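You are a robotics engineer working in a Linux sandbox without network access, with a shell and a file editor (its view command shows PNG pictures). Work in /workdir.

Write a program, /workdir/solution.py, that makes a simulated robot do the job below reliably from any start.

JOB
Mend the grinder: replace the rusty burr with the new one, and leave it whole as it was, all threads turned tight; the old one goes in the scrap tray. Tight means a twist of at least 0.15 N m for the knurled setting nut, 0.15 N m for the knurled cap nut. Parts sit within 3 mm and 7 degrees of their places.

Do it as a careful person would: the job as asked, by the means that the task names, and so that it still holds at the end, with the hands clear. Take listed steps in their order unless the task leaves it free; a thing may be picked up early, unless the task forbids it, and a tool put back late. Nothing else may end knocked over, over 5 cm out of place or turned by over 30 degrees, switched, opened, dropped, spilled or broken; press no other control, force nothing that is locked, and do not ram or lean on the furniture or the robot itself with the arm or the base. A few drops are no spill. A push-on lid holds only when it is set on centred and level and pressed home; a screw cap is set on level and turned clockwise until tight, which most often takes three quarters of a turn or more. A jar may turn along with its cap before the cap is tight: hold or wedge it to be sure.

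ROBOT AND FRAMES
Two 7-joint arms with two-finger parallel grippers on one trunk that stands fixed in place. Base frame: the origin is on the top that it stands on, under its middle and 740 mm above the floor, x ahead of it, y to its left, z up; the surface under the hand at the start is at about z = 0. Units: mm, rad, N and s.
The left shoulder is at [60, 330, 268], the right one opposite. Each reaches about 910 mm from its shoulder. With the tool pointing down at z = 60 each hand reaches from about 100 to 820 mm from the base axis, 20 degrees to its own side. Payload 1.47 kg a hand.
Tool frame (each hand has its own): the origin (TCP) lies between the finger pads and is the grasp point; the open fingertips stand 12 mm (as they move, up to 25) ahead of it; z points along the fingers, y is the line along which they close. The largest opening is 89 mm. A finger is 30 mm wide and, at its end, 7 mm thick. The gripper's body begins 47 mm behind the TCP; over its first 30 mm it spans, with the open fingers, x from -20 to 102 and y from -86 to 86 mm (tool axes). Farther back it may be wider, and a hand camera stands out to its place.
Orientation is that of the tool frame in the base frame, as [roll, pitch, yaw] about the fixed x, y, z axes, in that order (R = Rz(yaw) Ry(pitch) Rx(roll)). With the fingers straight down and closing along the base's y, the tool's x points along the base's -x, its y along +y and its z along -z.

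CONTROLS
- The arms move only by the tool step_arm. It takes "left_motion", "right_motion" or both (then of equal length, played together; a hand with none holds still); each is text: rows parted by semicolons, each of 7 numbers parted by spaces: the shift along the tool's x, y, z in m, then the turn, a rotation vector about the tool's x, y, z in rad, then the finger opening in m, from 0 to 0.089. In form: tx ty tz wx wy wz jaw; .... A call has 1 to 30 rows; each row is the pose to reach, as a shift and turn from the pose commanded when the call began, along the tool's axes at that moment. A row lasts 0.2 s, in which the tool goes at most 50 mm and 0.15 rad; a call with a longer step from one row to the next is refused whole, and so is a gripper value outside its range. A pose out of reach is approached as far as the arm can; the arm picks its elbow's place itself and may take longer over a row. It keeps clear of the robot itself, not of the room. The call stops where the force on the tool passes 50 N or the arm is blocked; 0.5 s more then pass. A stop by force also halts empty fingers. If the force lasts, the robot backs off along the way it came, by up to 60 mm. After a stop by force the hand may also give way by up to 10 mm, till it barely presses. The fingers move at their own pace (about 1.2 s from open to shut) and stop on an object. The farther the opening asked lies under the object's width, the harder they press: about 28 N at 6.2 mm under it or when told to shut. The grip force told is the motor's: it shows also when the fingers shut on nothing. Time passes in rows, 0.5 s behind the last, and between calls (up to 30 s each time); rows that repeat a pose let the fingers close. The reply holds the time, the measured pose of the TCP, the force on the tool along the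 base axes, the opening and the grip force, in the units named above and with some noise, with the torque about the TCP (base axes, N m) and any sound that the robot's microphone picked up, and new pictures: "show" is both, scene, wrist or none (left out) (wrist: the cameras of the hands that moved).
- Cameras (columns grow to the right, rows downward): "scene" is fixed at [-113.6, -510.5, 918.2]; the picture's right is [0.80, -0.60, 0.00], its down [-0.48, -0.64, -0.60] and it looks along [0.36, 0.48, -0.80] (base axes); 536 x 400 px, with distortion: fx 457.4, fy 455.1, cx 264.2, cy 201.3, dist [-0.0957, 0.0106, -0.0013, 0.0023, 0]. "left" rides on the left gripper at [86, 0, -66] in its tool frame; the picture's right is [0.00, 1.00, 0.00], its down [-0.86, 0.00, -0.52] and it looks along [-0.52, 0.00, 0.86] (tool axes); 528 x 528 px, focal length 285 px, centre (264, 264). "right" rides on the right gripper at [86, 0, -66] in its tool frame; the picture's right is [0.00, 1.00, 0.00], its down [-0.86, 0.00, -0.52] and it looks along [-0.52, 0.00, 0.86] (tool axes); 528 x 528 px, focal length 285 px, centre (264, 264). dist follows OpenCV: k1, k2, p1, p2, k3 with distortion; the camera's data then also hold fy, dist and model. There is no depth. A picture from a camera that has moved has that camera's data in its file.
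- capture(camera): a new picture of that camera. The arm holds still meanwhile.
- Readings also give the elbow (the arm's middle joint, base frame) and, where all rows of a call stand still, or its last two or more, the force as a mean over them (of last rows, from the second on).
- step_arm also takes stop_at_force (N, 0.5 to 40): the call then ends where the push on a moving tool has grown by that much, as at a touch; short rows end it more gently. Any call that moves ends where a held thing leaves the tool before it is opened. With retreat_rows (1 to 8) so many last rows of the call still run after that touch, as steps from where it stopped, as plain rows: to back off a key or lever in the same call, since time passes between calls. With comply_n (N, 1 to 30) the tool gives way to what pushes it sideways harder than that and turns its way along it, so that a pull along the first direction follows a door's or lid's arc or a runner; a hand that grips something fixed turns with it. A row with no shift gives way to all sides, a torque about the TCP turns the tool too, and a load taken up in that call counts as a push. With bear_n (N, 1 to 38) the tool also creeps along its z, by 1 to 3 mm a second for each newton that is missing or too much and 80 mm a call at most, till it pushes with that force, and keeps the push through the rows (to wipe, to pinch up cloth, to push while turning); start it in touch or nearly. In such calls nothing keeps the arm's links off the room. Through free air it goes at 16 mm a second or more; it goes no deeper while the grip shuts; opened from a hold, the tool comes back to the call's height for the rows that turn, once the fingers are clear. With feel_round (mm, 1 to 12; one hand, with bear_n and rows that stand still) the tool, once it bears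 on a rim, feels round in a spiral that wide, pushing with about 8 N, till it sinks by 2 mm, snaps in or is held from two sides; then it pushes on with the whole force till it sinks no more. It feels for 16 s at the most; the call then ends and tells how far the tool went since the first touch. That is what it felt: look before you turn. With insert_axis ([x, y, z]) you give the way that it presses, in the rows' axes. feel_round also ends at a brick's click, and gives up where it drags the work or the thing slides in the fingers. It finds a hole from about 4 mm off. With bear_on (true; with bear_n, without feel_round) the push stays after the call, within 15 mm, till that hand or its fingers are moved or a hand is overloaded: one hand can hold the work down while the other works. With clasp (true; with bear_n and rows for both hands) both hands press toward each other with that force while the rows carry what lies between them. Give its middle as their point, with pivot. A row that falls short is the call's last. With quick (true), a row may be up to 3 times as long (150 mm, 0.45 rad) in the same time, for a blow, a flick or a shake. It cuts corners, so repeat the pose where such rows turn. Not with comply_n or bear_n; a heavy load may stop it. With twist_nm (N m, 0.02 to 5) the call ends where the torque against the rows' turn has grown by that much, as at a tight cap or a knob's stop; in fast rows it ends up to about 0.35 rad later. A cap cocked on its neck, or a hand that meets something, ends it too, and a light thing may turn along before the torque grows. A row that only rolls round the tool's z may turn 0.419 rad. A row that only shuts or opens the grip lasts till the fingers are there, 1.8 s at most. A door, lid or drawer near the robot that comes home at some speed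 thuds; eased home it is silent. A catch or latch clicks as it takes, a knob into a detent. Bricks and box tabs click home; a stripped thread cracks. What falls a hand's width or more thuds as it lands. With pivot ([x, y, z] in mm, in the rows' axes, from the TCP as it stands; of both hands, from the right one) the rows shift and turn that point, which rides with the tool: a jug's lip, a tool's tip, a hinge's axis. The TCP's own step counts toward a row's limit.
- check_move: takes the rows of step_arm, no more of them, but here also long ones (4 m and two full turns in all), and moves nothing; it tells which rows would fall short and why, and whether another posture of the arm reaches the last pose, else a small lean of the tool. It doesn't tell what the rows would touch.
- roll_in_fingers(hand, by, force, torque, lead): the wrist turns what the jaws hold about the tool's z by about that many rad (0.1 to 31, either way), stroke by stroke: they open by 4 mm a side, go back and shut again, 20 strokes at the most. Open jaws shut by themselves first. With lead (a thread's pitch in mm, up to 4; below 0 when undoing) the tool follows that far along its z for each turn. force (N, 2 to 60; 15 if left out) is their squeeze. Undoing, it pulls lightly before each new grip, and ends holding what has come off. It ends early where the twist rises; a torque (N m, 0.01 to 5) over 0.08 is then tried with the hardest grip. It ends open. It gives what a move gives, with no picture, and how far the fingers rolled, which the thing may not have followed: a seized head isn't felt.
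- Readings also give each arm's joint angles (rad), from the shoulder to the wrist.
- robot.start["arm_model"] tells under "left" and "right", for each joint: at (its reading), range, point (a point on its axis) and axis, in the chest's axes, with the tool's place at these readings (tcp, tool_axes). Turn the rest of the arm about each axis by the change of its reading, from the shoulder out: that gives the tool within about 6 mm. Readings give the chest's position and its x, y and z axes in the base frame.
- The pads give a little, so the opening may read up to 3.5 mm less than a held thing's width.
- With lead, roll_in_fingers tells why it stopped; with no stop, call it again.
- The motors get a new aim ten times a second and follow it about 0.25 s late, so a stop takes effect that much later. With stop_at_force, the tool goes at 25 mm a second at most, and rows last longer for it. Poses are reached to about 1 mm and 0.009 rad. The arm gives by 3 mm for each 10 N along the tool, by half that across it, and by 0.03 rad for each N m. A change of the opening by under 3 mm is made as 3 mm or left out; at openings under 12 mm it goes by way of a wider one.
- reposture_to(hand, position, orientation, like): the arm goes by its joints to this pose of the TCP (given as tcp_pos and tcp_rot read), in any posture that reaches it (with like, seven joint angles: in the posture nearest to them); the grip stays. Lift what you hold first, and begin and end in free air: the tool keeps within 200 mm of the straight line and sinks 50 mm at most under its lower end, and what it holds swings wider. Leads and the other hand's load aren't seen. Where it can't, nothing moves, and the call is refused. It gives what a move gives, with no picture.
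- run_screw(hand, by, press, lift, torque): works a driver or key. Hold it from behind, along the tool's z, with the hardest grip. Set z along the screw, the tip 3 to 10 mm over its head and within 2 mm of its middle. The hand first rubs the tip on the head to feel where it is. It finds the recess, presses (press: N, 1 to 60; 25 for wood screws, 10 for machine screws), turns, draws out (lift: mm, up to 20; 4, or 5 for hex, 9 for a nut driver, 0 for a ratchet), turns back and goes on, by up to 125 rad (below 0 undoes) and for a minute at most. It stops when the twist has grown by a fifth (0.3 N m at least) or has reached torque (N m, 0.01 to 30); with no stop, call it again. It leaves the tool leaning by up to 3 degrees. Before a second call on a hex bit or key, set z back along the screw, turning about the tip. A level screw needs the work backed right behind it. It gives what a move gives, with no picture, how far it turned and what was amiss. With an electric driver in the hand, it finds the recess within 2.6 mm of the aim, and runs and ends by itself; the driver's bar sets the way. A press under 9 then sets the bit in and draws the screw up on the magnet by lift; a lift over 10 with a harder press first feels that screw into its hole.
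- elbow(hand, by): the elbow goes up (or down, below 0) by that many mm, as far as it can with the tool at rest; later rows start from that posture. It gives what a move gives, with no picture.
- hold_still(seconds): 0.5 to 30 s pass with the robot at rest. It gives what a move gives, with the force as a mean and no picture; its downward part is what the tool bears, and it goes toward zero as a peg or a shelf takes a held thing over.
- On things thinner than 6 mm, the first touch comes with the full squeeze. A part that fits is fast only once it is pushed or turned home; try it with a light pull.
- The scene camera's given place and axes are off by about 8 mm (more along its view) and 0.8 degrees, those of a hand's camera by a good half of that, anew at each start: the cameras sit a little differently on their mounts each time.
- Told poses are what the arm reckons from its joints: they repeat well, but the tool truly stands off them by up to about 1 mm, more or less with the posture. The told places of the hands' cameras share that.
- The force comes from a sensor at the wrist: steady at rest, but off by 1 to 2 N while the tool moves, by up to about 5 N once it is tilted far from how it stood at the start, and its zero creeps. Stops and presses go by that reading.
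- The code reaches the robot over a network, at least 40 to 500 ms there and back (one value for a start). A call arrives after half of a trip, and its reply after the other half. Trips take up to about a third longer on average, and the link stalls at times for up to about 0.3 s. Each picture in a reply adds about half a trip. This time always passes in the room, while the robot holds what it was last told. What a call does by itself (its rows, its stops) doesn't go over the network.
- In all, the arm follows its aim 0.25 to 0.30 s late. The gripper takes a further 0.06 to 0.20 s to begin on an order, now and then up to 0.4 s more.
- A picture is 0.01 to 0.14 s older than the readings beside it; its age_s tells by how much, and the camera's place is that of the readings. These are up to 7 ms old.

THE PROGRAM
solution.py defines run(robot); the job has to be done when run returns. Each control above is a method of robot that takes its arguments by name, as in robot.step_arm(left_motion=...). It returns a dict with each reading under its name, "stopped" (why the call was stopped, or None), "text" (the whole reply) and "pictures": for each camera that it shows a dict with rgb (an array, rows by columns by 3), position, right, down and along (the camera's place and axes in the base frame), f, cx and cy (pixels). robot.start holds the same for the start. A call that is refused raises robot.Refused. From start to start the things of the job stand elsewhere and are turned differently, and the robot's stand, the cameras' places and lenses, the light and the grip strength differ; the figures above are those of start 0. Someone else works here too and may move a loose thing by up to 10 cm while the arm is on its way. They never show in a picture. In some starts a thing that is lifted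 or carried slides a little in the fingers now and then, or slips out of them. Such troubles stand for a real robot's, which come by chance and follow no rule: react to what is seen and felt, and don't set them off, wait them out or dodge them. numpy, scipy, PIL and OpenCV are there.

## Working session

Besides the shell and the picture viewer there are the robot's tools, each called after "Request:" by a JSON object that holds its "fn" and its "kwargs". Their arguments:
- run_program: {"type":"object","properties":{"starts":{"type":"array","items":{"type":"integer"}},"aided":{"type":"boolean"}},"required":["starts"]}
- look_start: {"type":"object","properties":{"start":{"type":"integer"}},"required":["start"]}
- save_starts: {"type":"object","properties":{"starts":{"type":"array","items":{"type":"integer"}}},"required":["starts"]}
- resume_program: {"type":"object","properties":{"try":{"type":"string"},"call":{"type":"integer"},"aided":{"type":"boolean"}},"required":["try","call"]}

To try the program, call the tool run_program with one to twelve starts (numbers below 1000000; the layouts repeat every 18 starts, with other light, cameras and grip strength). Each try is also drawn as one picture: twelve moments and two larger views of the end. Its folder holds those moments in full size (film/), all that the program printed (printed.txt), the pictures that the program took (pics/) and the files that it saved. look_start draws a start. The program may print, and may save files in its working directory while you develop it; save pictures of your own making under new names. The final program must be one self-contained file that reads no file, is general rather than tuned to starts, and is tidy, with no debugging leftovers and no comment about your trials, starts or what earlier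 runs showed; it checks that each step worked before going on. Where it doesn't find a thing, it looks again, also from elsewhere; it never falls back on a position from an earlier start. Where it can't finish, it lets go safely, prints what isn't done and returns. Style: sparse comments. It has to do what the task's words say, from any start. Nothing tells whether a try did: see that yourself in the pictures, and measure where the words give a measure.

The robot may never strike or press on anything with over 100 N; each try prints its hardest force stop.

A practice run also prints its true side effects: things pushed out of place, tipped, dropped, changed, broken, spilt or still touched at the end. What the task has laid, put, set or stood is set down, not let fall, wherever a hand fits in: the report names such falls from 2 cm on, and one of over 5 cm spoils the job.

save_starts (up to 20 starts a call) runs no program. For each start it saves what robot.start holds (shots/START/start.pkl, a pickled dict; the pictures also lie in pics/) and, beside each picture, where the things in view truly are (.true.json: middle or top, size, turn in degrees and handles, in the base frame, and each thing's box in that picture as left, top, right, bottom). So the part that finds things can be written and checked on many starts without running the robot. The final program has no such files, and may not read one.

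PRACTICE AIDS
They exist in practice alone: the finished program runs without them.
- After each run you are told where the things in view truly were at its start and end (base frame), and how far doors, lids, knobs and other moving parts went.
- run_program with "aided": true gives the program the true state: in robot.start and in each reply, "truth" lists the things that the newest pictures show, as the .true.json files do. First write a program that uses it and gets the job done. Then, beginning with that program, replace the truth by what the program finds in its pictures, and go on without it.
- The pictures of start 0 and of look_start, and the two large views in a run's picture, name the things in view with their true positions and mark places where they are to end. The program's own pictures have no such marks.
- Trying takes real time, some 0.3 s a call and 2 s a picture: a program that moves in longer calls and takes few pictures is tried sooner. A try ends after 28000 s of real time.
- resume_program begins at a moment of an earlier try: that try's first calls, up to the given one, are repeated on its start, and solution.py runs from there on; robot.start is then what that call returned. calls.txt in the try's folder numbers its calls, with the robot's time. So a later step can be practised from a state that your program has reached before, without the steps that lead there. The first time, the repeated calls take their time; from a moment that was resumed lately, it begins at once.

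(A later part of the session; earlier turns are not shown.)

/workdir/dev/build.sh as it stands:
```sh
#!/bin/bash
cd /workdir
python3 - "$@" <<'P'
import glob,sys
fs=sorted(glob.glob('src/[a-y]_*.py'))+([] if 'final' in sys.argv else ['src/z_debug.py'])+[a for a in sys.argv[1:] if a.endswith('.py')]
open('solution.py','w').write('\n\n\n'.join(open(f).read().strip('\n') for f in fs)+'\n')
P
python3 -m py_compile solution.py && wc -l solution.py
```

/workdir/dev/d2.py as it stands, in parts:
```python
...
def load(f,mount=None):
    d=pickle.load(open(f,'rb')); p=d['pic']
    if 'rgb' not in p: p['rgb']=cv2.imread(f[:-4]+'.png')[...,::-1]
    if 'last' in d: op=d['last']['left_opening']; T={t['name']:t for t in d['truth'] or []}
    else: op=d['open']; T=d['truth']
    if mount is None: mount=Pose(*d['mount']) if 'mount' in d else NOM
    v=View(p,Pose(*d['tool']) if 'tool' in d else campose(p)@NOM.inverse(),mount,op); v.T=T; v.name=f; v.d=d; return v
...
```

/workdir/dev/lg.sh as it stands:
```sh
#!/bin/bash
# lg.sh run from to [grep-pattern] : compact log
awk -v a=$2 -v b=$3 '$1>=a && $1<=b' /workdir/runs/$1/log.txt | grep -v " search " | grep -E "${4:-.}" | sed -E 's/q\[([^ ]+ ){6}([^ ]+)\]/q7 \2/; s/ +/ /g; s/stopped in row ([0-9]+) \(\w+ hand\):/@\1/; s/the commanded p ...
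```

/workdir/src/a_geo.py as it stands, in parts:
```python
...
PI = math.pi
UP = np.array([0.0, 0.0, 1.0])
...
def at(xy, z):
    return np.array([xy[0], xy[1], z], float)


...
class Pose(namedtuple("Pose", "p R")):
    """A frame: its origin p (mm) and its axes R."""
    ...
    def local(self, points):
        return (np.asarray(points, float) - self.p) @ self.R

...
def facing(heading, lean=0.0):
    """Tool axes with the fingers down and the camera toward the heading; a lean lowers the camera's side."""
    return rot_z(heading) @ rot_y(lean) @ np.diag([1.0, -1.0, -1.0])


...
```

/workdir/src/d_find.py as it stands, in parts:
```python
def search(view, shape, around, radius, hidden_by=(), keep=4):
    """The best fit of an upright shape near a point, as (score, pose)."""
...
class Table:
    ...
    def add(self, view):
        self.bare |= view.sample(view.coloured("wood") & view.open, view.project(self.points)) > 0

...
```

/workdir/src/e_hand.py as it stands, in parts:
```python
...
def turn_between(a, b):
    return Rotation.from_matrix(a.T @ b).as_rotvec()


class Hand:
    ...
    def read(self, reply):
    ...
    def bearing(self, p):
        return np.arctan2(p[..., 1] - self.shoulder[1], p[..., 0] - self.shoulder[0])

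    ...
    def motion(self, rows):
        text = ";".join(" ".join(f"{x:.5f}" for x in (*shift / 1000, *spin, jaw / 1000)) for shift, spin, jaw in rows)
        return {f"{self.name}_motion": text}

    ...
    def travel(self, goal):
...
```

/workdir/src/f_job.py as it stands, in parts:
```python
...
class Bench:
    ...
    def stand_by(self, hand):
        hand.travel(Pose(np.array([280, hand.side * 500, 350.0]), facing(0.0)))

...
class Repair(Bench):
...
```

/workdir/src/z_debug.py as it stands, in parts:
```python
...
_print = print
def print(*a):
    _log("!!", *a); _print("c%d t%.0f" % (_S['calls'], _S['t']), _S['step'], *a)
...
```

```bash
cd /workdir && n=$(grep -m1 "slip_on cap" runs/012_start8/log.txt | awk '{print $1}'); dev/lg.sh 012_start8 $n $((n+14)) . 130; echo ...;  dev/lg.sh 012_start8 508 533 . 130 | sed -E 's/ -> \[[0-9.,-]*,([0-9.]*)\]/ z\1/'; echo; dev/lg.sh 012_start11 530 546 . 130 | sed -E 's/ -> \[[0-9.,-]*,([0-9.]*)\]/ z\1/'
```

```text
 377 757.6 mv l 2 [-0. -0. -15.] 0.00 -> [269.7,-220.5,42.8] q7 -0.11 F [-0.9 -0.9 -0.6] Tz 0.02 o 25.8 
 377 757.6 == slip_on cap nut
 378 757.6 heading_at left cap nut tw 0.0 crowd 327
 379 760.8 mv l 12 [-160.4 20.1 -190.8] 0.05 -> [194.3,-77.3,233.2] q7 0.02 F [-0.9 -0.2 -0.8] Tz 0.01 o 25.8 
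 380 760.8 look 062_l [194.3 -77.3 233.2]
 380 760.8 check_hold cap nut True hold [0.3 0.2 27.2] 0.70 world [194.1 -77.7 206. ] y-2.4 t1.9 TRUE[[194,-78] y170.0 t0 z[206,22
 380 760.8 check_grinder [194.4 -77.8 0. ] y5.5 t0.0 TRUE[[194,-77] y-84.0 t0 z[0,181]]
 381 764.1 mv l 7 [0. 0. 0.] -2.78 -> [194.6,-77.6,233.2] q7 2.78 F [0.2 -0.3 -0.5] Tz 0.01 o 25.8 
 382 765.5 mv l 4 [-0.2 -0. 21.1] 0.00 -> [194.4,-77.5,212.3] q7 2.78 F [-0.3 -0.7 -0.9] Tz 0.01 o 25.8 
 383 767.1 mv l 5 [0.1 0. 13.5] 0.00 -> [194.2,-77.7,204.4] q7 2.78 F [-0.5 -0.7 0.4] Tz 0.0 o 25.8 @5 touch
 383 767.1 == screw_on cap nut
 384 772.4 mv l 23 [-0. 0.2 1.1] 5.58 -> [194.7,-77.6,203.3] q7 -2.79 F [-1. -0.9 -0.3] Tz 0.01 o 25.8 
 385 773.8 mv l 4 [-0. -0. -1.2] 0.00 -> [194.7,-77.6,203.3] q7 -2.78 F [-0.6 -1.3 -2.5] Tz -0.02 o 25.8 
 386 775.2 mv l 4 [-0. -0. -1.2] 0.00 -> [194.7,-77.6,203.3] q7 -2.78 F [0.1 -3. -7.2] Tz -0.03 o 25.8 
 387 780.2 mv l 20 [0.2 -0.1 2.4] -5.58 -> [194.4,-77.5,203.3] q7 2.77 F [-0.4 -0.8 0. ] Tz 0.02 o 35.3 
 388 782.1 mv l 3 [0. 0. 0.] 0.00 -> [194.3,-77.5,203.3] q7 2.77 F [-0.6 -1. 0.1] Tz 0.01 o 25.1 
 389 787.3 mv l 23 [0. 0. 1.1] 5.57 -> [194.2,-77.4,202.2] q7 -2.77 F [-0.6 -0.3 -0.1] Tz 0.03 o 25.1 
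 390 792.4 mv l 20 [-0.1 -0.1 0. ] -5.57 -> [194.3,-78.1,202] q7 2.77 F [-0.4 -0.7 -0.1] Tz 0.01 o 34.6 
 391 794.2 mv l 3 [0. 0. 0.] 0.00 -> [194.1,-78.1,202] q7 2.77 F [-0.9 -0.7 0.1] Tz 0.01 o 25.8 
...
 508 980.9 mv l 3 [0. 0. 0.] 0.06 z196.9 q7 -2.37 F [-0.4 -0.8 0. ] Tz 0.3 o 25.5 
 509 982.1 mv l 3 [0. 0. 0.] 0.06 z196.9 q7 -2.44 F [-0.5 -0.9 -0. ] Tz 0.24 o 25.5 
 510 983.4 mv l 3 [0. 0. 0.] 0.06 z196.9 q7 -2.50 F [-0.8 -0.8 0.2] Tz 0.24 o 25.8 
 511 984.6 mv l 3 [0. 0. 0.] 0.06 z196.8 q7 -2.55 F [-0.8 -0.5 0.2] Tz 0.11 o 25.8 
 512 985.8 mv l 3 [0. 0. 0.] 0.06 z196.8 q7 -2.62 F [-0.8 -0.7 0.3] Tz 0.05 o 25.8 
 513 987.9 mv l 3 [0. 0. 0.] 0.06 z196.9 q7 -2.68 F [-0.9 -0.9 0.2] Tz 0.08 o 25.5 
 514 989.1 mv l 3 [0. 0. 0.] 0.06 z197 q7 -2.74 F [-0.5 -0.6 -0.1] Tz -0.06 o 25.5 
 515 990.4 mv l 3 [0. 0. 0.] 0.06 z197.1 q7 -2.80 F [-0.8 -0.5 0.1] Tz 0.14 o 25.1 
 516 991.6 mv l 3 [0. 0. 0.] 0.06 z197.2 q7 -2.85 F [-2.1 0.4 0.3] Tz 0.19 o 25.1 
 517 992.8 mv l 3 [0. 0. 0.] 0.06 z197.3 q7 -2.91 F [-1.1 -1.1 0.1] Tz 0.22 o 25.5 
 518 998.7 mv l 20 [-0.5 -0.1 -0.1] -5.71 z197.3 q7 2.77 F [-0.7 -0.6 0.2] Tz 0.01 o 35.0 
 519 1000.7 mv l 3 [0. 0. 0.] 0.00 z197.2 q7 2.77 F [-0.7 -0.6 0.2] Tz 0.06 o 25.5 
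 520 1001.6 mv l 23 [0. 0. 1.1] 5.57 z197.2 q7 2.74 F [-0.5 -1. 0.4] Tz -0.09 o 25.8 @2 the torque grew by the amo
 521 1002.9 mv l 3 [0. 0. 0.] 0.06 z197.2 q7 2.69 F [-0.9 -0.7 0.2] Tz 0.22 o 25.8 
 522 1004.1 mv l 3 [0. 0. 0.] 0.06 z197.1 q7 2.62 F [-0.8 -0.8 0.1] Tz 0.17 o 25.8 
 523 1005.4 mv l 3 [0. 0. 0.] 0.06 z197.1 q7 2.57 F [-0.8 -0.4 0.4] Tz 0.05 o 25.8 
 524 1006.8 mv l 3 [0. 0. 0.] 0.06 z197.1 q7 2.51 F [-0.9 -0.6 -0.3] Tz -0.01 o 25.5 
 525 1008.0 mv l 3 [0. 0. 0.] 0.06 z197.1 q7 2.44 F [-0.8 -0.3 0. ] Tz 0.06 o 25.1 
 526 1009.3 mv l 3 [0. 0. 0.] 0.06 z197.1 q7 2.39 F [-0.9 -0.8 0.3] Tz 0.21 o 25.1 
 527 1010.6 mv l 3 [0. 0. 0.] 0.06 z197.1 q7 2.34 F [-0.8 -0.4 0.5] Tz 0.34 o 25.1 
 528 1012.2 mv l 3 [0. 0. 0.] 0.00 z197.1 q7 2.33 F [-0.5 -0.5 0.2] Tz 0.02 o 43.7 
 529 1013.3 mv l 2 [-0.1 0.1 -35.4] 0.00 z233 q7 2.32 F [-0.9 -0.4 0. ] Tz 0.01 o 43.7 
 529 1013.3 == verify cap nut
 530 1013.3 look 063_l [194.6 -78.2 233. ]
 530 1013.3 check_grinder [194.6 -77.2 0. ] y5.0 t0.0 TRUE[[194,-77] y-84.0 t0 z[0,181]]
 530 1013.3 on_grinder cap nut 170.0 TRUE[[194,-77] y-68.0 t0 z[170,190]]
 530 1013.3 == leave 
 530 1013.3 == back_off 
 531 1015.9 mv l 3 [0. 0. 0.] 0.00 z232.7 q7 2.32 F [-1. -0.3 0.1] Tz 0.01 o 53.6 
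 532 1016.7 mv l 1 [0. 0. 0.] 0.00 z232.7 q7 2.32 F [-1. -0.3 0.1] Tz 0.01 o 53.6 
 533 1021.0 mv l 18 [553. -188.1 -119.2] 1.10 z350 q7 0.33 F [-0.7 0.3 0.1] Tz 0.0 o 53.6 

 530 1001.0 mv l 3 [0. 0. 0.] 0.06 z196.7 q7 1.50 F [3.1 -0.5 -0.2] Tz 0.14 o 25.2 
 531 1002.1 mv l 3 [0. 0. 0.] 0.06 z196.7 q7 1.45 F [3.4 -1.1 -0.3] Tz 0.28 o 25.2 
 532 1003.3 mv l 3 [0. 0. 0.] 0.06 z196.6 q7 1.40 F [2.6 -0.7 -0.1] Tz 0.28 o 25.6 
 533 1004.5 mv l 3 [0. 0. 0.] 0.06 z196.6 q7 1.34 F [3.5 -0.8 -0.3] Tz 0.24 o 25.6 
 534 1005.7 mv l 3 [0. 0. 0.] 0.06 z196.9 q7 1.29 F [2. -3.2 0. ] Tz 0.18 o 26.0 
 535 1006.9 mv l 3 [0. 0. 0.] 0.06 z196.9 q7 1.24 F [2.9 -1.2 -0.1] Tz 0.18 o 26.0 
 536 1008.0 mv l 3 [0. 0. 0.] 0.06 z196.9 q7 1.18 F [3.9 -2.4 -0.2] Tz 0.08 o 26.0 
 537 1009.2 mv l 3 [0. 0. 0.] 0.06 z196.9 q7 1.12 F [4.2 -2.9 -0.1] Tz 0.08 o 25.6 
 538 1010.4 mv l 3 [0. 0. 0.] 0.06 z197 q7 1.07 F [4.1 -3.1 -0.1] Tz -0.02 o 25.2 
 539 1011.6 mv l 3 [0. 0. 0.] 0.06 z197 q7 1.02 F [3.5 -1.3 -0. ] Tz 0.2 o 25.2 
 540 1012.7 mv l 3 [0. 0. 0.] 0.06 z197.2 q7 0.97 F [4. -3.4 -0.1] Tz 0.32 o 25.2 
 541 1014.7 mv l 3 [0. 0. 0.] 0.00 z197.1 q7 0.97 F [0.2 -0.1 -0.1] Tz 0.0 o 43.6 
 542 1015.7 mv l 2 [0.3 -0.2 -35.8] 0.00 z232.9 q7 0.99 F [0.4 0.2 -0.3] Tz -0.01 o 43.6 
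 542 1015.7 == verify cap nut
 543 1015.7 look 048_l [161.2 27.9 232.9]
 543 1015.7 check_grinder [162.1 26. 0. ] y27.1 t0.0 TRUE[[161,28] y-63.0 t0 z[0,181]]
 543 1015.7 on_grinder cap nut 169.0 TRUE[[161,28] y75.0 t0 z[170,190]]
 543 1015.7 == leave 
 543 1015.7 == back_off 
 544 1018.2 mv l 3 [0. 0. 0.] 0.00 z232.7 q7 0.99 F [0.4 0.1 -0.3] Tz 0.0 o 53.6 
 545 1019.0 mv l 1 [0. 0. 0.] 0.00 z232.7 q7 0.99 F [0.4 0. -0.3] Tz 0.0 o 53.6 
 546 1023.4 mv l 19 [321.4 -367.2 -113.1] 0.47 z350.6 q7 -0.41 F [0.5 0.5 -0. ] Tz 0.0 o 53.6 
```

```bash
cd /workdir && grep "check left\|parking" runs/012_start10/log.txt | head -3 | cut -c1-200; grep -B3 -m2 '!!' runs/012_start14/log.txt | sed -E 's/ +/ /g' | cut -c1-220;  grep parking runs/012_start14/log.txt | head -3; grep -B5 -m1 '!!' runs/012_start0/log.txt | sed -E 's/ +/ /g' | cut -c1-170; grep -B4 -m2 '!!' runs/012_start17/log.txt | sed -E 's/ +/ /g' | cut -c1-200
```

```text
  63  162.8 check left hand would fall short: row 8, 9, 10, 11 (row 8: the arm would meet the robot's body; short by 5.0 mm and 1.78 rad; another po
  64  162.8 check left hand would fall short: row 8, 9, 10, 11 (row 8: the arm would meet the robot's body; short by 5.0 mm and 1.85 rad; another po
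  65  162.8 check left hand would fall short: row 7, 8, 9, 10 (row 7: the arm would meet the robot's body; short by 8.0 mm and 2.304 rad; another po
 55 132.9 mv l 17 [ 0. 0. -2.1] -5.60 -> [242.6, -184.1, 199.2] q[0.29 1.54 2.00 1.67 -1.49 1.99 -0.97] F [-2.9 -0.4 -0.8] Tz -0.01 o 26.0 
 56 134.6 mv l 4 [-0. -0. -1.2] 0.00 -> [242.6, -184.1, 199.2] q[0.29 1.54 2.00 1.67 -1.49 1.99 -0.97] F [-2.7 -0.3 -2.2] Tz -0.02 o 26.0 
 57 136.3 mv l 4 [-0. -0. -1.2] 0.00 -> [242.6, -184.1, 199.2] q[0.29 1.54 2.00 1.67 -1.49 1.99 -0.97] F [-2.7 -0.5 -4. ] Tz -0.02 o 26.0 
 57 136.3 !! the left arm fell short: out of reach
--
 83 190.0 mv l 17 [ 0. 0. -2.1] -5.60 -> [242.8, -184.5, 200.1] q[0.40 1.71 2.18 1.66 -1.68 2.19 -0.97] F [-3.2 0.7 -0.4] Tz -0.02 o 26.0 
 84 191.7 mv l 4 [ 0. -0. -1.2] 0.00 -> [242.8, -184.5, 200.1] q[0.40 1.71 2.18 1.66 -1.68 2.19 -0.98] F [-3.3 0.8 -2.1] Tz -0.02 o 26.0 
 85 193.4 mv l 4 [ 0. -0. -1.2] 0.00 -> [242.9, -184.6, 200.1] q[0.40 1.71 2.18 1.66 -1.68 2.19 -0.98] F [-3.2 0.5 -3.8] Tz -0.01 o 26.0 
 85 193.4 !! the left arm fell short: out of reach
 188 429.2 mv r 3 [0. 0. 0.] 0.00 -> [176.1, -114.9, 124.9] q[0.75 -0.25 0.32 2.58 0.07 1.24 -0.07] F [-0.9 -0. 0.4] Tz 0.05 o 20.8 
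 189 433.9 mv r 20 [-41.2 -0. -87.6] 0.00 -> [176.4, -114.7, 221.8] q[0.75 -0.40 0.29 2.41 0.08 1.56 -0.10] F [-0.9 -0.2 -0.7] Tz 0.06 o 20.8 
 190 435.9 mv r 6 [-12.4 -0. -26.3] 0.00 -> [176.1, -114.3, 251.4] q[0.74 -0.42 0.29 2.34 0.08 1.65 -0.10] F [-0.5 -0.1 -0.7] Tz 0.04 o 20.8 
 190 435.9 == scrap 
 191 438.9 mv r 13 [ 347.8 -87.8 -173.6] -0.13 -> [262.4, 196.6, 257.8] q[1.14 1.02 0.30 0.38 -0.23 2.19 0.07] F [-0.5 0.1 -0.9] Tz 0.05 o 20.8 
 191 438.9 !! the right arm fell short: out of reach
 91 190.5 heading_at left setting nut tw 0.0 crowd 101
 92 192.6 mv l 4 [ 0. -0. -159.] 0.00 -> [150.0, -139.6, 232.2] q[0.93 0.03 0.46 2.00 -0.01 1.11 -1.99] F [ 0. 0.3 -0.9] Tz -0.01 o 52.0 
 93 193.6 mv l 6 [0. 0. 0.] -2.15 -> [150.6, -140.1, 232.5] q[0.93 0.03 0.46 2.00 -0.02 1.12 -1.32] F [ 0.4 0.1 -0.6] Tz 0.0 o 52.0 
 94 194.6 mv l 7 [ 81.3 -101.1 -1.6] -0.30 -> [150.5, -140.1, 232.4] q[0.93 0.03 0.46 2.00 -0.02 1.12 -1.32] F [ 0.2 0.2 -0.5] Tz 0.0 o 52.0 
 94 194.6 !! the left arm fell short: out of reach
--
 327 663.5 search r14 0.75 [ 150.7 -140.6 0.1] y166.4 t0.0
 327 663.5 spot crank True [ 150.7 -140.6 0. ] y166.4 t0.0 TRUE[[115.0, -132.0] y166.0 t0 z[0.0, 35.0]]
 328 665.4 mv l 4 [0.4 0.1 0. ] -0.00 -> [150.4, -140.2, 72.7] q[1.39 0.26 -0.01 2.20 0.00 0.68 1.14] F [ 0. -0.2 0. ] Tz 0.0 o 42.4 
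 329 666.9 mv l 10 [ 0. 0.1 45.1] 0.00 -> [150.7, -140.7, 63.6] q[1.39 0.28 -0.01 2.21 -0.01 0.64 1.15] F [-0.2 0.7 0.6] Tz 0.03 o 42.4 stopped in row 4 (left hand): touch
 329 666.9 !! the fingers met something on their way
```

```bash
cd /workdir && q() { awk -v a=$2 -v b=$3 '$1>=a && $1<=b && / mv /' runs/$1/log.txt | sed -E 's/ +/ /g; s/^ //; s/^([0-9]+) [0-9.]+ mv (.) [0-9]+ \[[^]]*\] /\1 \2 /; s/ F .*//; s/\.[0-9]([],])/\1/g; s/, /,/g'; }; q 012_start14 1 56 | awk 'NR%2==0 || NR<14'; echo; q 012_start10 1 62 | awk 'NR%4==0' ; awk '$1>=391 && $1<=508 && / mv /' runs/012_start8/log.txt | sed -E 's/.*\] ([-0-9.]+) -> \[[^,]*,[^,]*, ([0-9.]*)\].*Tz ([-0-9.]+) o ([0-9.]+).*/\1:\2:\3/; s/^0.06:[0-9.]*://' | tr '\n' ' '
```

```text
1 l 0.00 -> [390,-31,320] q[0.67 0.04 0.16 1.74 -0.01 1.37 -2.31]
2 l -3.14 -> [390,-31,319] q[0.68 0.04 0.15 1.74 -0.00 1.37 0.84]
3 l 0.00 -> [330,230,350] q[0.54 -0.65 -0.13 2.25 -0.08 1.53 0.44]
4 r 0.00 -> [404,-493,400] q[-1.11 -0.35 0.52 1.84 0.17 1.61 2.53]
5 r -3.14 -> [404,-493,400] q[-0.62 -0.30 0.14 1.85 0.04 1.59 -0.48]
6 r 0.00 -> [329,-230,350] q[-0.43 -0.78 0.49 2.24 0.34 1.61 -0.05]
9 r 0.00 -> [279,-500,349] q[-0.58 -0.68 -0.05 2.28 -0.03 1.54 -0.62]
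10 l 1.14 -> [288,-166,299] q[0.93 0.24 0.24 1.54 -0.06 1.37 0.04]
12 l 0.00 -> [288,-166,299] q[0.93 0.24 0.24 1.54 -0.06 1.37 0.04]
13 l -1.51 -> [288,-167,299] q[1.03 0.24 0.12 1.54 -0.03 1.36 1.53]
14 l 0.00 -> [242,-179,250] q[1.08 0.23 0.16 1.70 -0.04 1.22 1.62]
16 l 0.00 -> [242,-179,250] q[1.08 0.23 0.16 1.70 -0.04 1.22 1.62]
17 l 3.20 -> [242,-180,250] q[0.85 0.25 0.42 1.69 -0.11 1.23 -1.53]
18 l -0.00 -> [242,-180,234] q[0.85 0.26 0.42 1.73 -0.12 1.18 -1.52]
21 l -2.40 -> [241,-179,235] q[1.04 0.24 0.21 1.73 -0.05 1.18 0.84]
25 l 1.10 -> [243,-184,234] q[0.99 0.26 0.27 1.70 -0.07 1.19 -0.25]
28 l -0.00 -> [242,-184,234] q[0.72 0.29 0.59 1.70 -0.17 1.20 -2.73]
30 l 0.00 -> [242,-184,198] q[0.72 0.33 0.58 1.77 -0.20 1.10 -2.72]
32 l 0.00 -> [242,-184,198] q[0.87 0.30 0.41 1.77 -0.13 1.09 -1.63]
34 l 0.00 -> [242,-184,198] q[0.16 1.03 1.60 1.70 -1.04 1.53 -2.26]
36 l 0.00 -> [242,-184,198] q[0.17 0.86 1.47 1.72 -0.88 1.40 -1.17]
38 l 0.00 -> [242,-184,197] q[0.30 1.56 2.02 1.66 -1.51 2.01 -2.60]
40 l 0.00 -> [242,-184,198] q[0.29 1.54 2.00 1.67 -1.49 1.99 -0.98]
42 l 0.00 -> [242,-184,197] q[0.30 1.56 2.02 1.66 -1.51 2.02 -2.79]
44 l 0.00 -> [242,-184,198] q[0.29 1.53 1.99 1.67 -1.49 1.99 -0.97]
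46 l 0.00 -> [243,-184,198] q[0.30 1.56 2.02 1.66 -1.51 2.02 -2.80]
48 l 0.00 -> [242,-184,198] q[0.29 1.54 2.00 1.67 -1.49 1.99 -0.96]
50 l 0.00 -> [242,-184,198] q[0.30 1.56 2.02 1.67 -1.51 2.02 -2.81]
52 l 0.00 -> [242,-184,198] q[0.29 1.54 2.00 1.66 -1.49 1.99 -0.97]
54 l 0.00 -> [243,-183,199] q[0.30 1.56 2.02 1.66 -1.51 2.02 -2.80]
56 l 0.00 -> [242,-184,199] q[0.29 1.54 2.00 1.67 -1.49 1.99 -0.97]

4 l 0.00 -> [284,270,436] q[0.98 -0.81 -0.34 2.03 -0.25 1.89 -2.48]
10 l 0.46 -> [391,167,299] q[0.06 -0.40 0.34 2.20 0.13 1.32 -0.12]
16 l 0.00 -> [360,124,250] q[-0.16 -0.48 0.65 2.33 0.30 1.22 1.33]
21 l -2.40 -> [360,123,234] q[0.03 -0.41 0.51 2.37 0.22 1.15 0.62]
28 l -0.00 -> [355,129,234] q[0.61 -0.38 -0.01 2.40 -0.01 1.13 -2.66]
32 l 5.24 -> [355,129,197] q[0.60 -0.35 -0.01 2.48 0.00 1.00 -2.44]
36 l 5.24 -> [355,129,198] q[0.61 -0.35 -0.02 2.48 -0.00 1.01 -2.44]
40 l 5.25 -> [355,129,199] q[0.62 -0.35 -0.02 2.48 -0.01 1.01 -2.44]
44 l 5.24 -> [355,129,200] q[0.62 -0.35 -0.02 2.47 -0.01 1.02 -2.44]
48 l 5.24 -> [355,129,201] q[0.63 -0.35 -0.03 2.47 -0.01 1.02 -2.44]
52 l 5.24 -> [355,129,203] q[0.64 -0.36 -0.04 2.47 -0.01 1.03 -2.44]
56 l 0.00 -> [355,129,204] q[-0.28 -0.51 0.80 2.45 0.40 1.11 2.45]
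60 l 0.00 -> [355,129,207] q[-0.26 -0.51 0.77 2.44 0.39 1.11 2.45]
0.00:202.0:0.01 5.57:200.9:-0.01 -5.57:201.2:0.01 0.00:201.2:0.01 5.57:200.2:0.03 -5.58:199.9:0.0 0.00:199.9:0.01 5.58:198.6:0.01 -5.58:198.8:0.0 0.00:198.9:-0.01 5.57:197.6:0.04 -5.57:198.3:0.01 0.00:198.3:0.0 5.57:197.3:-0.05 0.1 0.1 0.18 0.21 0.24 0.18 0.15 0.18 0.15 0.13 0.11 0.09 0.08 0.18 0.29 0.27 0.08 0.22 0.1 -5.72:197.3:0.01 0.00:197.3:0.05 5.57:197.3:-0.01 0.23 0.21 0.17 0.17 0.14 0.08 0.01 0.12 0.23 0.22 0.24 0.19 0.18 0.13 0.11 0.03 0.09 0.26 0.25 0.17 0.18 0.18 0.17 0.05 0.04 0.1 0.18 0.2 0.21 0.14 0.22 0.05 0.05 0.02 0.11 0.27 0.24 0.17 0.15 0.13 0.09 0.01 0.02 0.01 0.26 0.24 0.24 0.14 0.13 0.13 0.11 0.04 -0.02 0.22 0.28 0.2 0.19 0.22 0.16 0.1 0.03 0.12 0.23 0.28 0.23 0.19 0.16 0.17 0.12 0.04 0.11 0.23 0.3 0.19 0.22 0.21 0.13 0.07 -0.01 0.14 0.23 0.3 
```

```bash
cd /workdir && awk '$1>=30 && $1<=33' runs/012_start14/log.txt | sed -E 's/ +/ /g' | cut -c1-260; python3 -c "
import pickle,numpy as np
for s in (0,10,14,17):
    s=pickle.load(open(f'shots/{s}/start.pkl','rb'))
    print(s['chest position'],s['arm_model']['left']['point'][0],s['arm_model']['right']['point'][0],s['pictures']['scene']['position'],[k for k in s['arm_model']['left']])
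"; ls runs/012_start14/film
```

```text
 30 72.1 mv l 3 [0. 0. 0.] 0.00 -> [242.8, -184.3, 198.2] q[0.72 0.33 0.58 1.77 -0.20 1.10 -2.72] F [ 0.1 -0.2 -0.4] Tz 0.01 o 26.0 
 30 72.1 == unscrew cap nut
 31 73.6 mv l 17 [ 0. 0. -2.1] -5.52 -> [242.7, -184.5, 198.4] q[0.87 0.30 0.41 1.77 -0.13 1.09 -1.63] F [-0.1 -0.3 -0.5] Tz -0.02 o 26.0 
 32 75.3 mv l 4 [ 0. 0. -1.2] 0.00 -> [242.8, -184.5, 198.4] q[0.87 0.30 0.41 1.77 -0.13 1.09 -1.63] F [ 0.1 -0.8 -2.7] Tz 0.02 o 26.0 
 33 79.4 mv l 9 [-0.1 0. 1.9] 1.17 -> [242.6, -184.5, 198.1] q[0.16 1.03 1.60 1.70 -1.04 1.53 -2.26] F [ 0.2 0.2 -0.3] Tz 0.0 o 35.2 
[0.1, -0.1, 268.0] [60.0, 330.0, 0.0] [60.0, -330.0, 0.0] [-113.6 -510.5  918.2] ['at', 'range', 'point', 'axis', 'slides', 'tcp', 'tool_axes']
[-0.0, -0.2, 268.1] [60.0, 330.0, 0.0] [60.0, -330.0, 0.0] [  -9.4  -82.1 1015.5] ['at', 'range', 'point', 'axis', 'slides', 'tcp', 'tool_axes']
[0.2, 0.0, 268.1] [60.0, 330.0, 0.0] [60.0, -330.0, 0.0] [  -9.4  -76.5 1068.9] ['at', 'range', 'point', 'axis', 'slides', 'tcp', 'tool_axes']
[-0.0, 0.1, 268.1] [60.0, 330.0, 0.0] [60.0, -330.0, 0.0] [-345.1 -993.8  862.5] ['at', 'range', 'point', 'axis', 'slides', 'tcp', 'tool_axes']
00_0s.png
01_22s.png
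02_51s.png
03_72s.png
04_98s.png
05_120s.png
06_155s.png
07_186s.png
08_234s.png
09_274s.png
10_343s.png
11_392s.png
```

View /workdir/runs/012_start14/film.png

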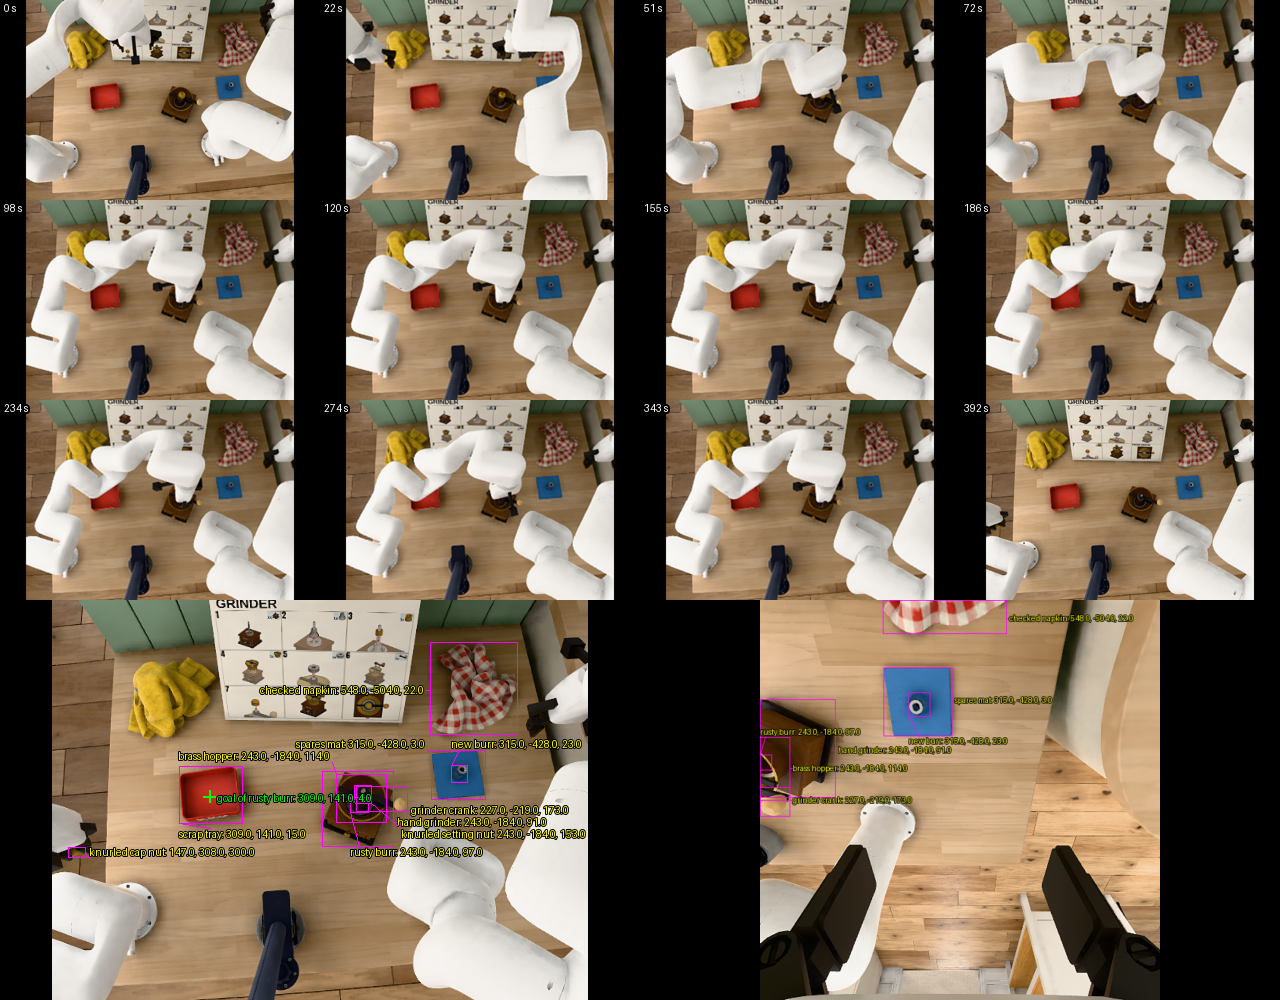

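```bash
cd /workdir && cat > dev/x2.py <<'E'
def run(robot):
    import re
    R=Repair(robot); L,Rt=R.hands
    def rng(p,z):
        out=[]
        for sgn in (1,-1):
            goal=Pose(at(p,z),L.pose.R); sh=L.pose.local(goal.p)
            rows=[(sh,np.zeros(3),40.)]+[(sh,-sgn*k*0.2*UP,40.) for k in range(1,15)]
            t=robot.check_move(**L.motion(rows))['text']
            m=re.search(r'row (\d+)',t)
            out.append('%.1f'%(sgn*0.2*(int(m.group(1))-2)) if 'fall short' in t else 'ok')
        return '/'.join(out)
    L.travel(Pose(np.array([330,200,350.]),facing(0.)))
    for sb in ((280,-500,350),(450,-420,400),(200,-640,400),(330,-640,400),(420,-560,420)):
        Rt.travel(Pose(np.array(sb,float),facing(Rt.bearing(np.array(sb,float)))))
        r=robot.hold_still(seconds=0.5); res=[]
        for p in ((243,-184),(225,-205),(200,-173),(179,-140),(256,-217),(159,29)):
            p=np.array([*p,0.]); L.travel(Pose(at(p,300),facing(L.bearing(p))))
            res.append(rng(p,198)+' '+rng(p,174))
        _print(sb,np.array(r['right_joint angles'][:3]),' | '.join(res))
        L.travel(Pose(np.array([330,200,350.]),facing(0.)))
    R.stand_by(Rt)
    p=np.array([225,-205,0.]); L.travel(Pose(at(p,240),facing(L.bearing(p))))
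    r=robot.step_arm(left_motion=';'.join('0 0 0 0 0 %.2f 0.04'%(0.4*k) for k in range(1,8))); _print(r['stopped'],'##',r['text'][:420])
    r=robot.elbow(hand='left',by=200); _print(r['text'][:200],r['left_joint angles'])
E
dev/build.sh dev/x2.py
```

```text
1523 solution.py
```

Request:
{"fn": "run_program", "kwargs": {"starts": [14]}}

```text
start 14: the program crashed; ended at 93 s after 89 calls; force stops 0; side effects: none; picture: runs/013_start14/film.png
truly, at the start (base frame, mm): hand grinder middle [243.0, -184.0, 91.0], turned -117.0 degrees; new burr middle [315.0, -428.0, 23.0], turned -90.0 degrees; spacer sleeve middle [243.0, -184.0, 122.0], turned -117.0 degrees; brass hopper middle [243.0, -184.0, 114.0], turned -117.0 degrees; grinder crank middle [226.0, -218.0, 175.0], turned -117.0 degrees; knurled setting nut middle [243.0, -184.0, 152.0], turned -117.0 degrees; knurled cap nut middle [243.0, -184.0, 180.0], turned -117.0 degrees; rusty burr middle [243.0, -184.0, 97.0], turned -117.0 degrees; mill scrap top [309.0, 141.0, 4.0], turned -86.0 degrees; leaflet middle [571.0, -115.0, 133.0], turned -96.0 degrees; hand grinder drawer middle [228.0, -177.0, 28.0], slid to -0.0 (shut 0.0, open 60.0); scrap tray middle [309.0, 141.0, 15.0], turned -86.0 degrees; checked napkin middle [548.0, -504.0, 22.0], its own corners [[637.0, -446.0, 1.0], [575.0, -555.0, 1.0], [569.0, -580.0, 1.0], [441.0, -385.0, 1.0]], 26% lying open; spares mat middle [315.0, -428.0, 3.0], turned -90.0 degrees; yellow t-shirt middle [563.0, 241.0, 32.0], its own corners (two of the hem, then the upper outer ends) [[484.0, 237.0, 1.0], [556.0, 245.0, 1.0], [612.0, 143.0, 1.0], [508.0, 318.0, 1.0]], the middle of its top edge [647.0, 219.0, 5.0], 21% lying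 open
truly, at the end (base frame, mm): hand grinder middle [243.0, -184.0, 91.0], turned -117.0 degrees; new burr middle [315.0, -428.0, 23.0], turned -90.0 degrees; spacer sleeve middle [243.0, -184.0, 122.0], turned -117.0 degrees; brass hopper middle [243.0, -184.0, 114.0], turned -117.0 degrees; grinder crank middle [226.0, -218.0, 175.0], turned -117.0 degrees; knurled setting nut middle [243.0, -184.0, 152.0], turned -117.0 degrees; knurled cap nut middle [243.0, -184.0, 180.0], turned -117.0 degrees; rusty burr middle [243.0, -184.0, 97.0], turned -117.0 degrees; mill scrap top [309.0, 141.0, 4.0], turned -86.0 degrees; hand grinder drawer middle [228.0, -177.0, 28.0], slid to -0.0 (shut 0.0, open 60.0); spares mat middle [315.0, -428.0, 3.0], turned -90.0 degrees; leaflet middle [571.0, -115.0, 133.0], turned -96.0 degrees
truly, parts that move: hand grinder drawer slides from 0 (shut) to 60 (open) mm: -0 at the start, -0 to -0 on the way, -0 at the end
(280, -500, 350) [-0.7 -0.7  0.1] ok/-1.0 ok/-0.8 | -0.2/0.2 -0.2/0.2 | -0.2/0.2 -0.2/0.2 | 0.6/-0.2 ok/-0.2 | ok/-1.2 ok/-1.0 | ok/ok ok/ok
(450, -420, 400) [-0.6 -0.2  0.3] ok/-1.0 ok/-1.0 | -0.2/0.2 -0.2/0.2 | -0.2/0.2 -0.2/0.2 | 0.6/-0.2 ok/-0.2 | ok/-1.4 ok/-1.2 | ok/ok ok/ok
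Traceback (most recent call last):
  File "solution.py", line 1516, in run
    p=np.array([*p,0.]); L.travel(Pose(at(p,300),facing(L.bearing(p))))
                         ~~~~~~~~^^^^^^^^^^^^^^^^^^^^^^^^^^^^^^^^^^^^^^
  File "solution.py", line 749, in travel
    self.follow([pose for a, b in zip(corners, corners[1:]) for pose in self.line(a, b)], rest=1)
    ~~~~~~~~~~~^^^^^^^^^^^^^^^^^^^^^^^^^^^^^^^^^^^^^^^^^^^^^^^^^^^^^^^^^^^^^^^^^^^^^^^^^^^^^^^^^^
  File "solution.py", line 667, in follow
    if self.send(self.rows(poses[first:first + 20]), **options):
       ~~~~~~~~~^^^^^^^^^^^^^^^^^^^^^^^^^^^^^^^^^^^^^^^^^^^^^^^
  File "solution.py", line 661, in send
    raise Setback(f"the {self.name} arm fell short: {stopped or 'out of reach'}")
<run_path>.Setback: the left arm fell short: out of reach
```

```bash
cd /workdir && cat > dev/x2.py <<'E'
def run(robot):
    import re
    R=Repair(robot); L,Rt=R.hands
    why=set()
    def rng(H,p,z):
        out=[]
        for sgn in (1,-1):
            G=Pose(at(p,z),facing(H.bearing(p))); sh=H.pose.local(G.p); a=turn_between(H.pose.R,G.R)[2]
            rows=[(H.pose.local(at(p,340)),a*UP,40.),(sh,a*UP,40.)]+[(sh,(a-sgn*k*0.2)*UP,40.) for k in range(1,15)]
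            t=robot.check_move(**H.motion(rows))['text']
            m=re.search(r'row (\d+)',t)
            if 'fall short' in t: why.add(re.search(r'\d: ([^;]*)',t).group(1))
            out.append(('%.1f'%(sgn*0.2*(int(m.group(1))-3)) if int(m.group(1))>2 else 'X'+m.group(1)) if 'fall short' in t else 'ok')
        return '/'.join(out)
    def table(H): return ' | '.join(rng(H,np.array([*p,0.]),198)+' '+rng(H,np.array([*p,0.]),174) for p in ((243,-184),(225,-205),(200,-173),(179,-140),(256,-217),(159,29)))
    L.travel(Pose(np.array([380,100,350.]),facing(-0.6)))
    R.stand_by(Rt); _print('A',table(L))
    for pos,like in (((320,-335,395),[1.325,-1.066,-0.585,2.1,-0.55,1.963,0]),((330,-480,400),[1.2,-1.2,-1.0,2.1,-1.0,1.9,0]),((330,-480,400),[0.5,-0.8,-0.8,2.1,-0.6,1.8,0])):
        try:
            r=robot.reposture_to(hand='right',position=list(pos),orientation=[PI,0,0],like=like)
            _print(pos,np.array(r['right_joint angles']),r['right_elbow'],table(L))
        except Exception as e: _print(e)
    Rt.read(r); Rt.pose=Rt.measured
    R.stand_by(L)
    r=robot.elbow(hand='right',by=300); Rt.read(r); Rt.pose=Rt.measured; _print(r['text'][:100],np.array(r['right_joint angles']),r['right_elbow'])
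    Rt.travel(Pose(np.array([330,-230,350.]),facing(0.3))); _print('right',table(Rt)); _print(why)
    R.stand_by(Rt)
    p=np.array([243,-184,0.]); L.travel(Pose(at(p,230),facing(L.bearing(p))))
    r=robot.step_arm(left_motion=';'.join('0 0 0 0 0 %.2f 0.04'%(0.4*k) for k in range(1,8))); _print(r['stopped'],'##',r['text'][:420])
E
dev/build.sh dev/x2.py
```

```text
1527 solution.py
```

Request:
{"fn": "run_program", "kwargs": {"starts": [14]}}

```text
start 14: the program ran to its end; ended at 85 s after 138 calls; force stops 0; side effects: none; picture: runs/014_start14/film.png
truly, at the start (base frame, mm): hand grinder middle [243.0, -184.0, 91.0], turned -117.0 degrees; new burr middle [315.0, -428.0, 23.0], turned -90.0 degrees; spacer sleeve middle [243.0, -184.0, 122.0], turned -117.0 degrees; brass hopper middle [243.0, -184.0, 114.0], turned -117.0 degrees; grinder crank middle [226.0, -218.0, 175.0], turned -117.0 degrees; knurled setting nut middle [243.0, -184.0, 152.0], turned -117.0 degrees; knurled cap nut middle [243.0, -184.0, 180.0], turned -117.0 degrees; rusty burr middle [243.0, -184.0, 97.0], turned -117.0 degrees; mill scrap top [309.0, 141.0, 4.0], turned -86.0 degrees; leaflet middle [571.0, -115.0, 133.0], turned -96.0 degrees; hand grinder drawer middle [228.0, -177.0, 28.0], slid to -0.0 (shut 0.0, open 60.0); scrap tray middle [309.0, 141.0, 15.0], turned -86.0 degrees; checked napkin middle [548.0, -504.0, 22.0], its own corners [[637.0, -446.0, 1.0], [575.0, -555.0, 1.0], [569.0, -580.0, 1.0], [441.0, -385.0, 1.0]], 26% lying open; spares mat middle [315.0, -428.0, 3.0], turned -90.0 degrees; yellow t-shirt middle [563.0, 241.0, 32.0], its own corners (two of the hem, then the upper outer ends) [[484.0, 237.0, 1.0], [556.0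, 245.0, 1.0], [612.0, 143.0, 1.0], [508.0, 318.0, 1.0]], the middle of its top edge [647.0, 219.0, 5.0], 21% lying open
truly, at the end (base frame, mm): hand grinder middle [243.0, -184.0, 91.0], turned -117.0 degrees; new burr middle [315.0, -428.0, 23.0], turned -90.0 degrees; spacer sleeve middle [243.0, -184.0, 122.0], turned -117.0 degrees; brass hopper middle [243.0, -184.0, 114.0], turned -117.0 degrees; grinder crank middle [226.0, -218.0, 175.0], turned -117.0 degrees; knurled setting nut middle [243.0, -184.0, 152.0], turned -117.0 degrees; knurled cap nut middle [243.0, -184.0, 180.0], turned -117.0 degrees; rusty burr middle [243.0, -184.0, 97.0], turned -117.0 degrees; mill scrap top [309.0, 141.0, 4.0], turned -86.0 degrees; hand grinder drawer middle [228.0, -177.0, 28.0], slid to -0.0 (shut 0.0, open 60.0); spares mat middle [315.0, -428.0, 3.0], turned -90.0 degrees; leaflet middle [571.0, -115.0, 133.0], turned -96.0 degrees; scrap tray middle [309.0, 141.0, 15.0], turned -86.0 degrees; checked napkin middle [548.0, -504.0, 22.0], its own corners [[637.0, -446.0, 1.0], [575.0, -555.0, 1.0], [569.0, -580.0, 1.0], [441.0, -385.0, 1.0]], 26% lying open
truly, parts that move: hand grinder drawer slides from 0 (shut) to 60 (open) mm: -0 at the start, -0 to -0 on the way, -0 at the end
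A ok/-1.0 ok/-1.0 | X2/X2 X2/X2 | X2/X2 X2/X2 | 0.6/-0.2 ok/-0.2 | ok/-1.2 ok/-1.2 | ok/ok ok/ok
(320, -335, 395) [ 0.8 -0.8 -0.4  2.1 -0.3  1.8  0.4] [-49.1, -482.2, 499.8] ok/ok ok/ok | ok/ok ok/ok | ok/ok ok/ok | ok/ok ok/ok | ok/ok ok/ok | ok/ok ok/ok
(330, -480, 400) [ 1.  -1.  -0.7  2.  -0.6  2.   0.3] [-33.0, -542.1, 455.9] ok/ok ok/ok | ok/ok ok/ok | ok/ok ok/ok | ok/ok ok/ok | ok/ok ok/ok | ok/ok ok/ok
(330, -480, 400) [ 0.6 -0.8 -0.6  2.  -0.4  1.8 -0. ] [-69.0, -446.2, 510.1] ok/ok ok/ok | ok/ok ok/ok | ok/ok ok/ok | ok/ok ok/ok | ok/ok ok/ok | ok/ok ok/ok
clock: 59.7
left_tcp_pos: [279.8, 499.7, 349.1]
left_tcp_rot: [-3.141, 0.0, 0.004]
left_ft_force: [0 [-0.3 -0.5 -0.1  2.  -0.1  1.6 -0.4] [-44.0, -305.0, 545.9]
right ok/ok ok/ok | ok/ok ok/ok | ok/ok ok/ok | ok/ok ok/ok | ok/ok ok/ok | ok/ok ok/ok
{'the arm would meet the other arm'}
None ## clock: 85.3
left_tcp_pos: [243.8, -183.7, 229.9]
left_tcp_rot: [-3.14, 0.0, 2.25]
left_ft_force: [0.1, 0.1, -0.1]
left_torque: [0.01, 0.02, 0.0]
left_opening: 40.4
left_grip_force: 0.1
left_joint angles: [0.67, 0.304, 0.639, 1.716, -0.192, 1.185, -2.674]
left_elbow: [140.9, 226.0, 535.1]
right_tcp_pos: [279.5, -499.9, 350.4]
right_tcp_rot: [3.14, -0.002, 0.002]
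right_ft_force: [-0.2, 0.3, 0.2]
right_torque: [-0.05, -
```

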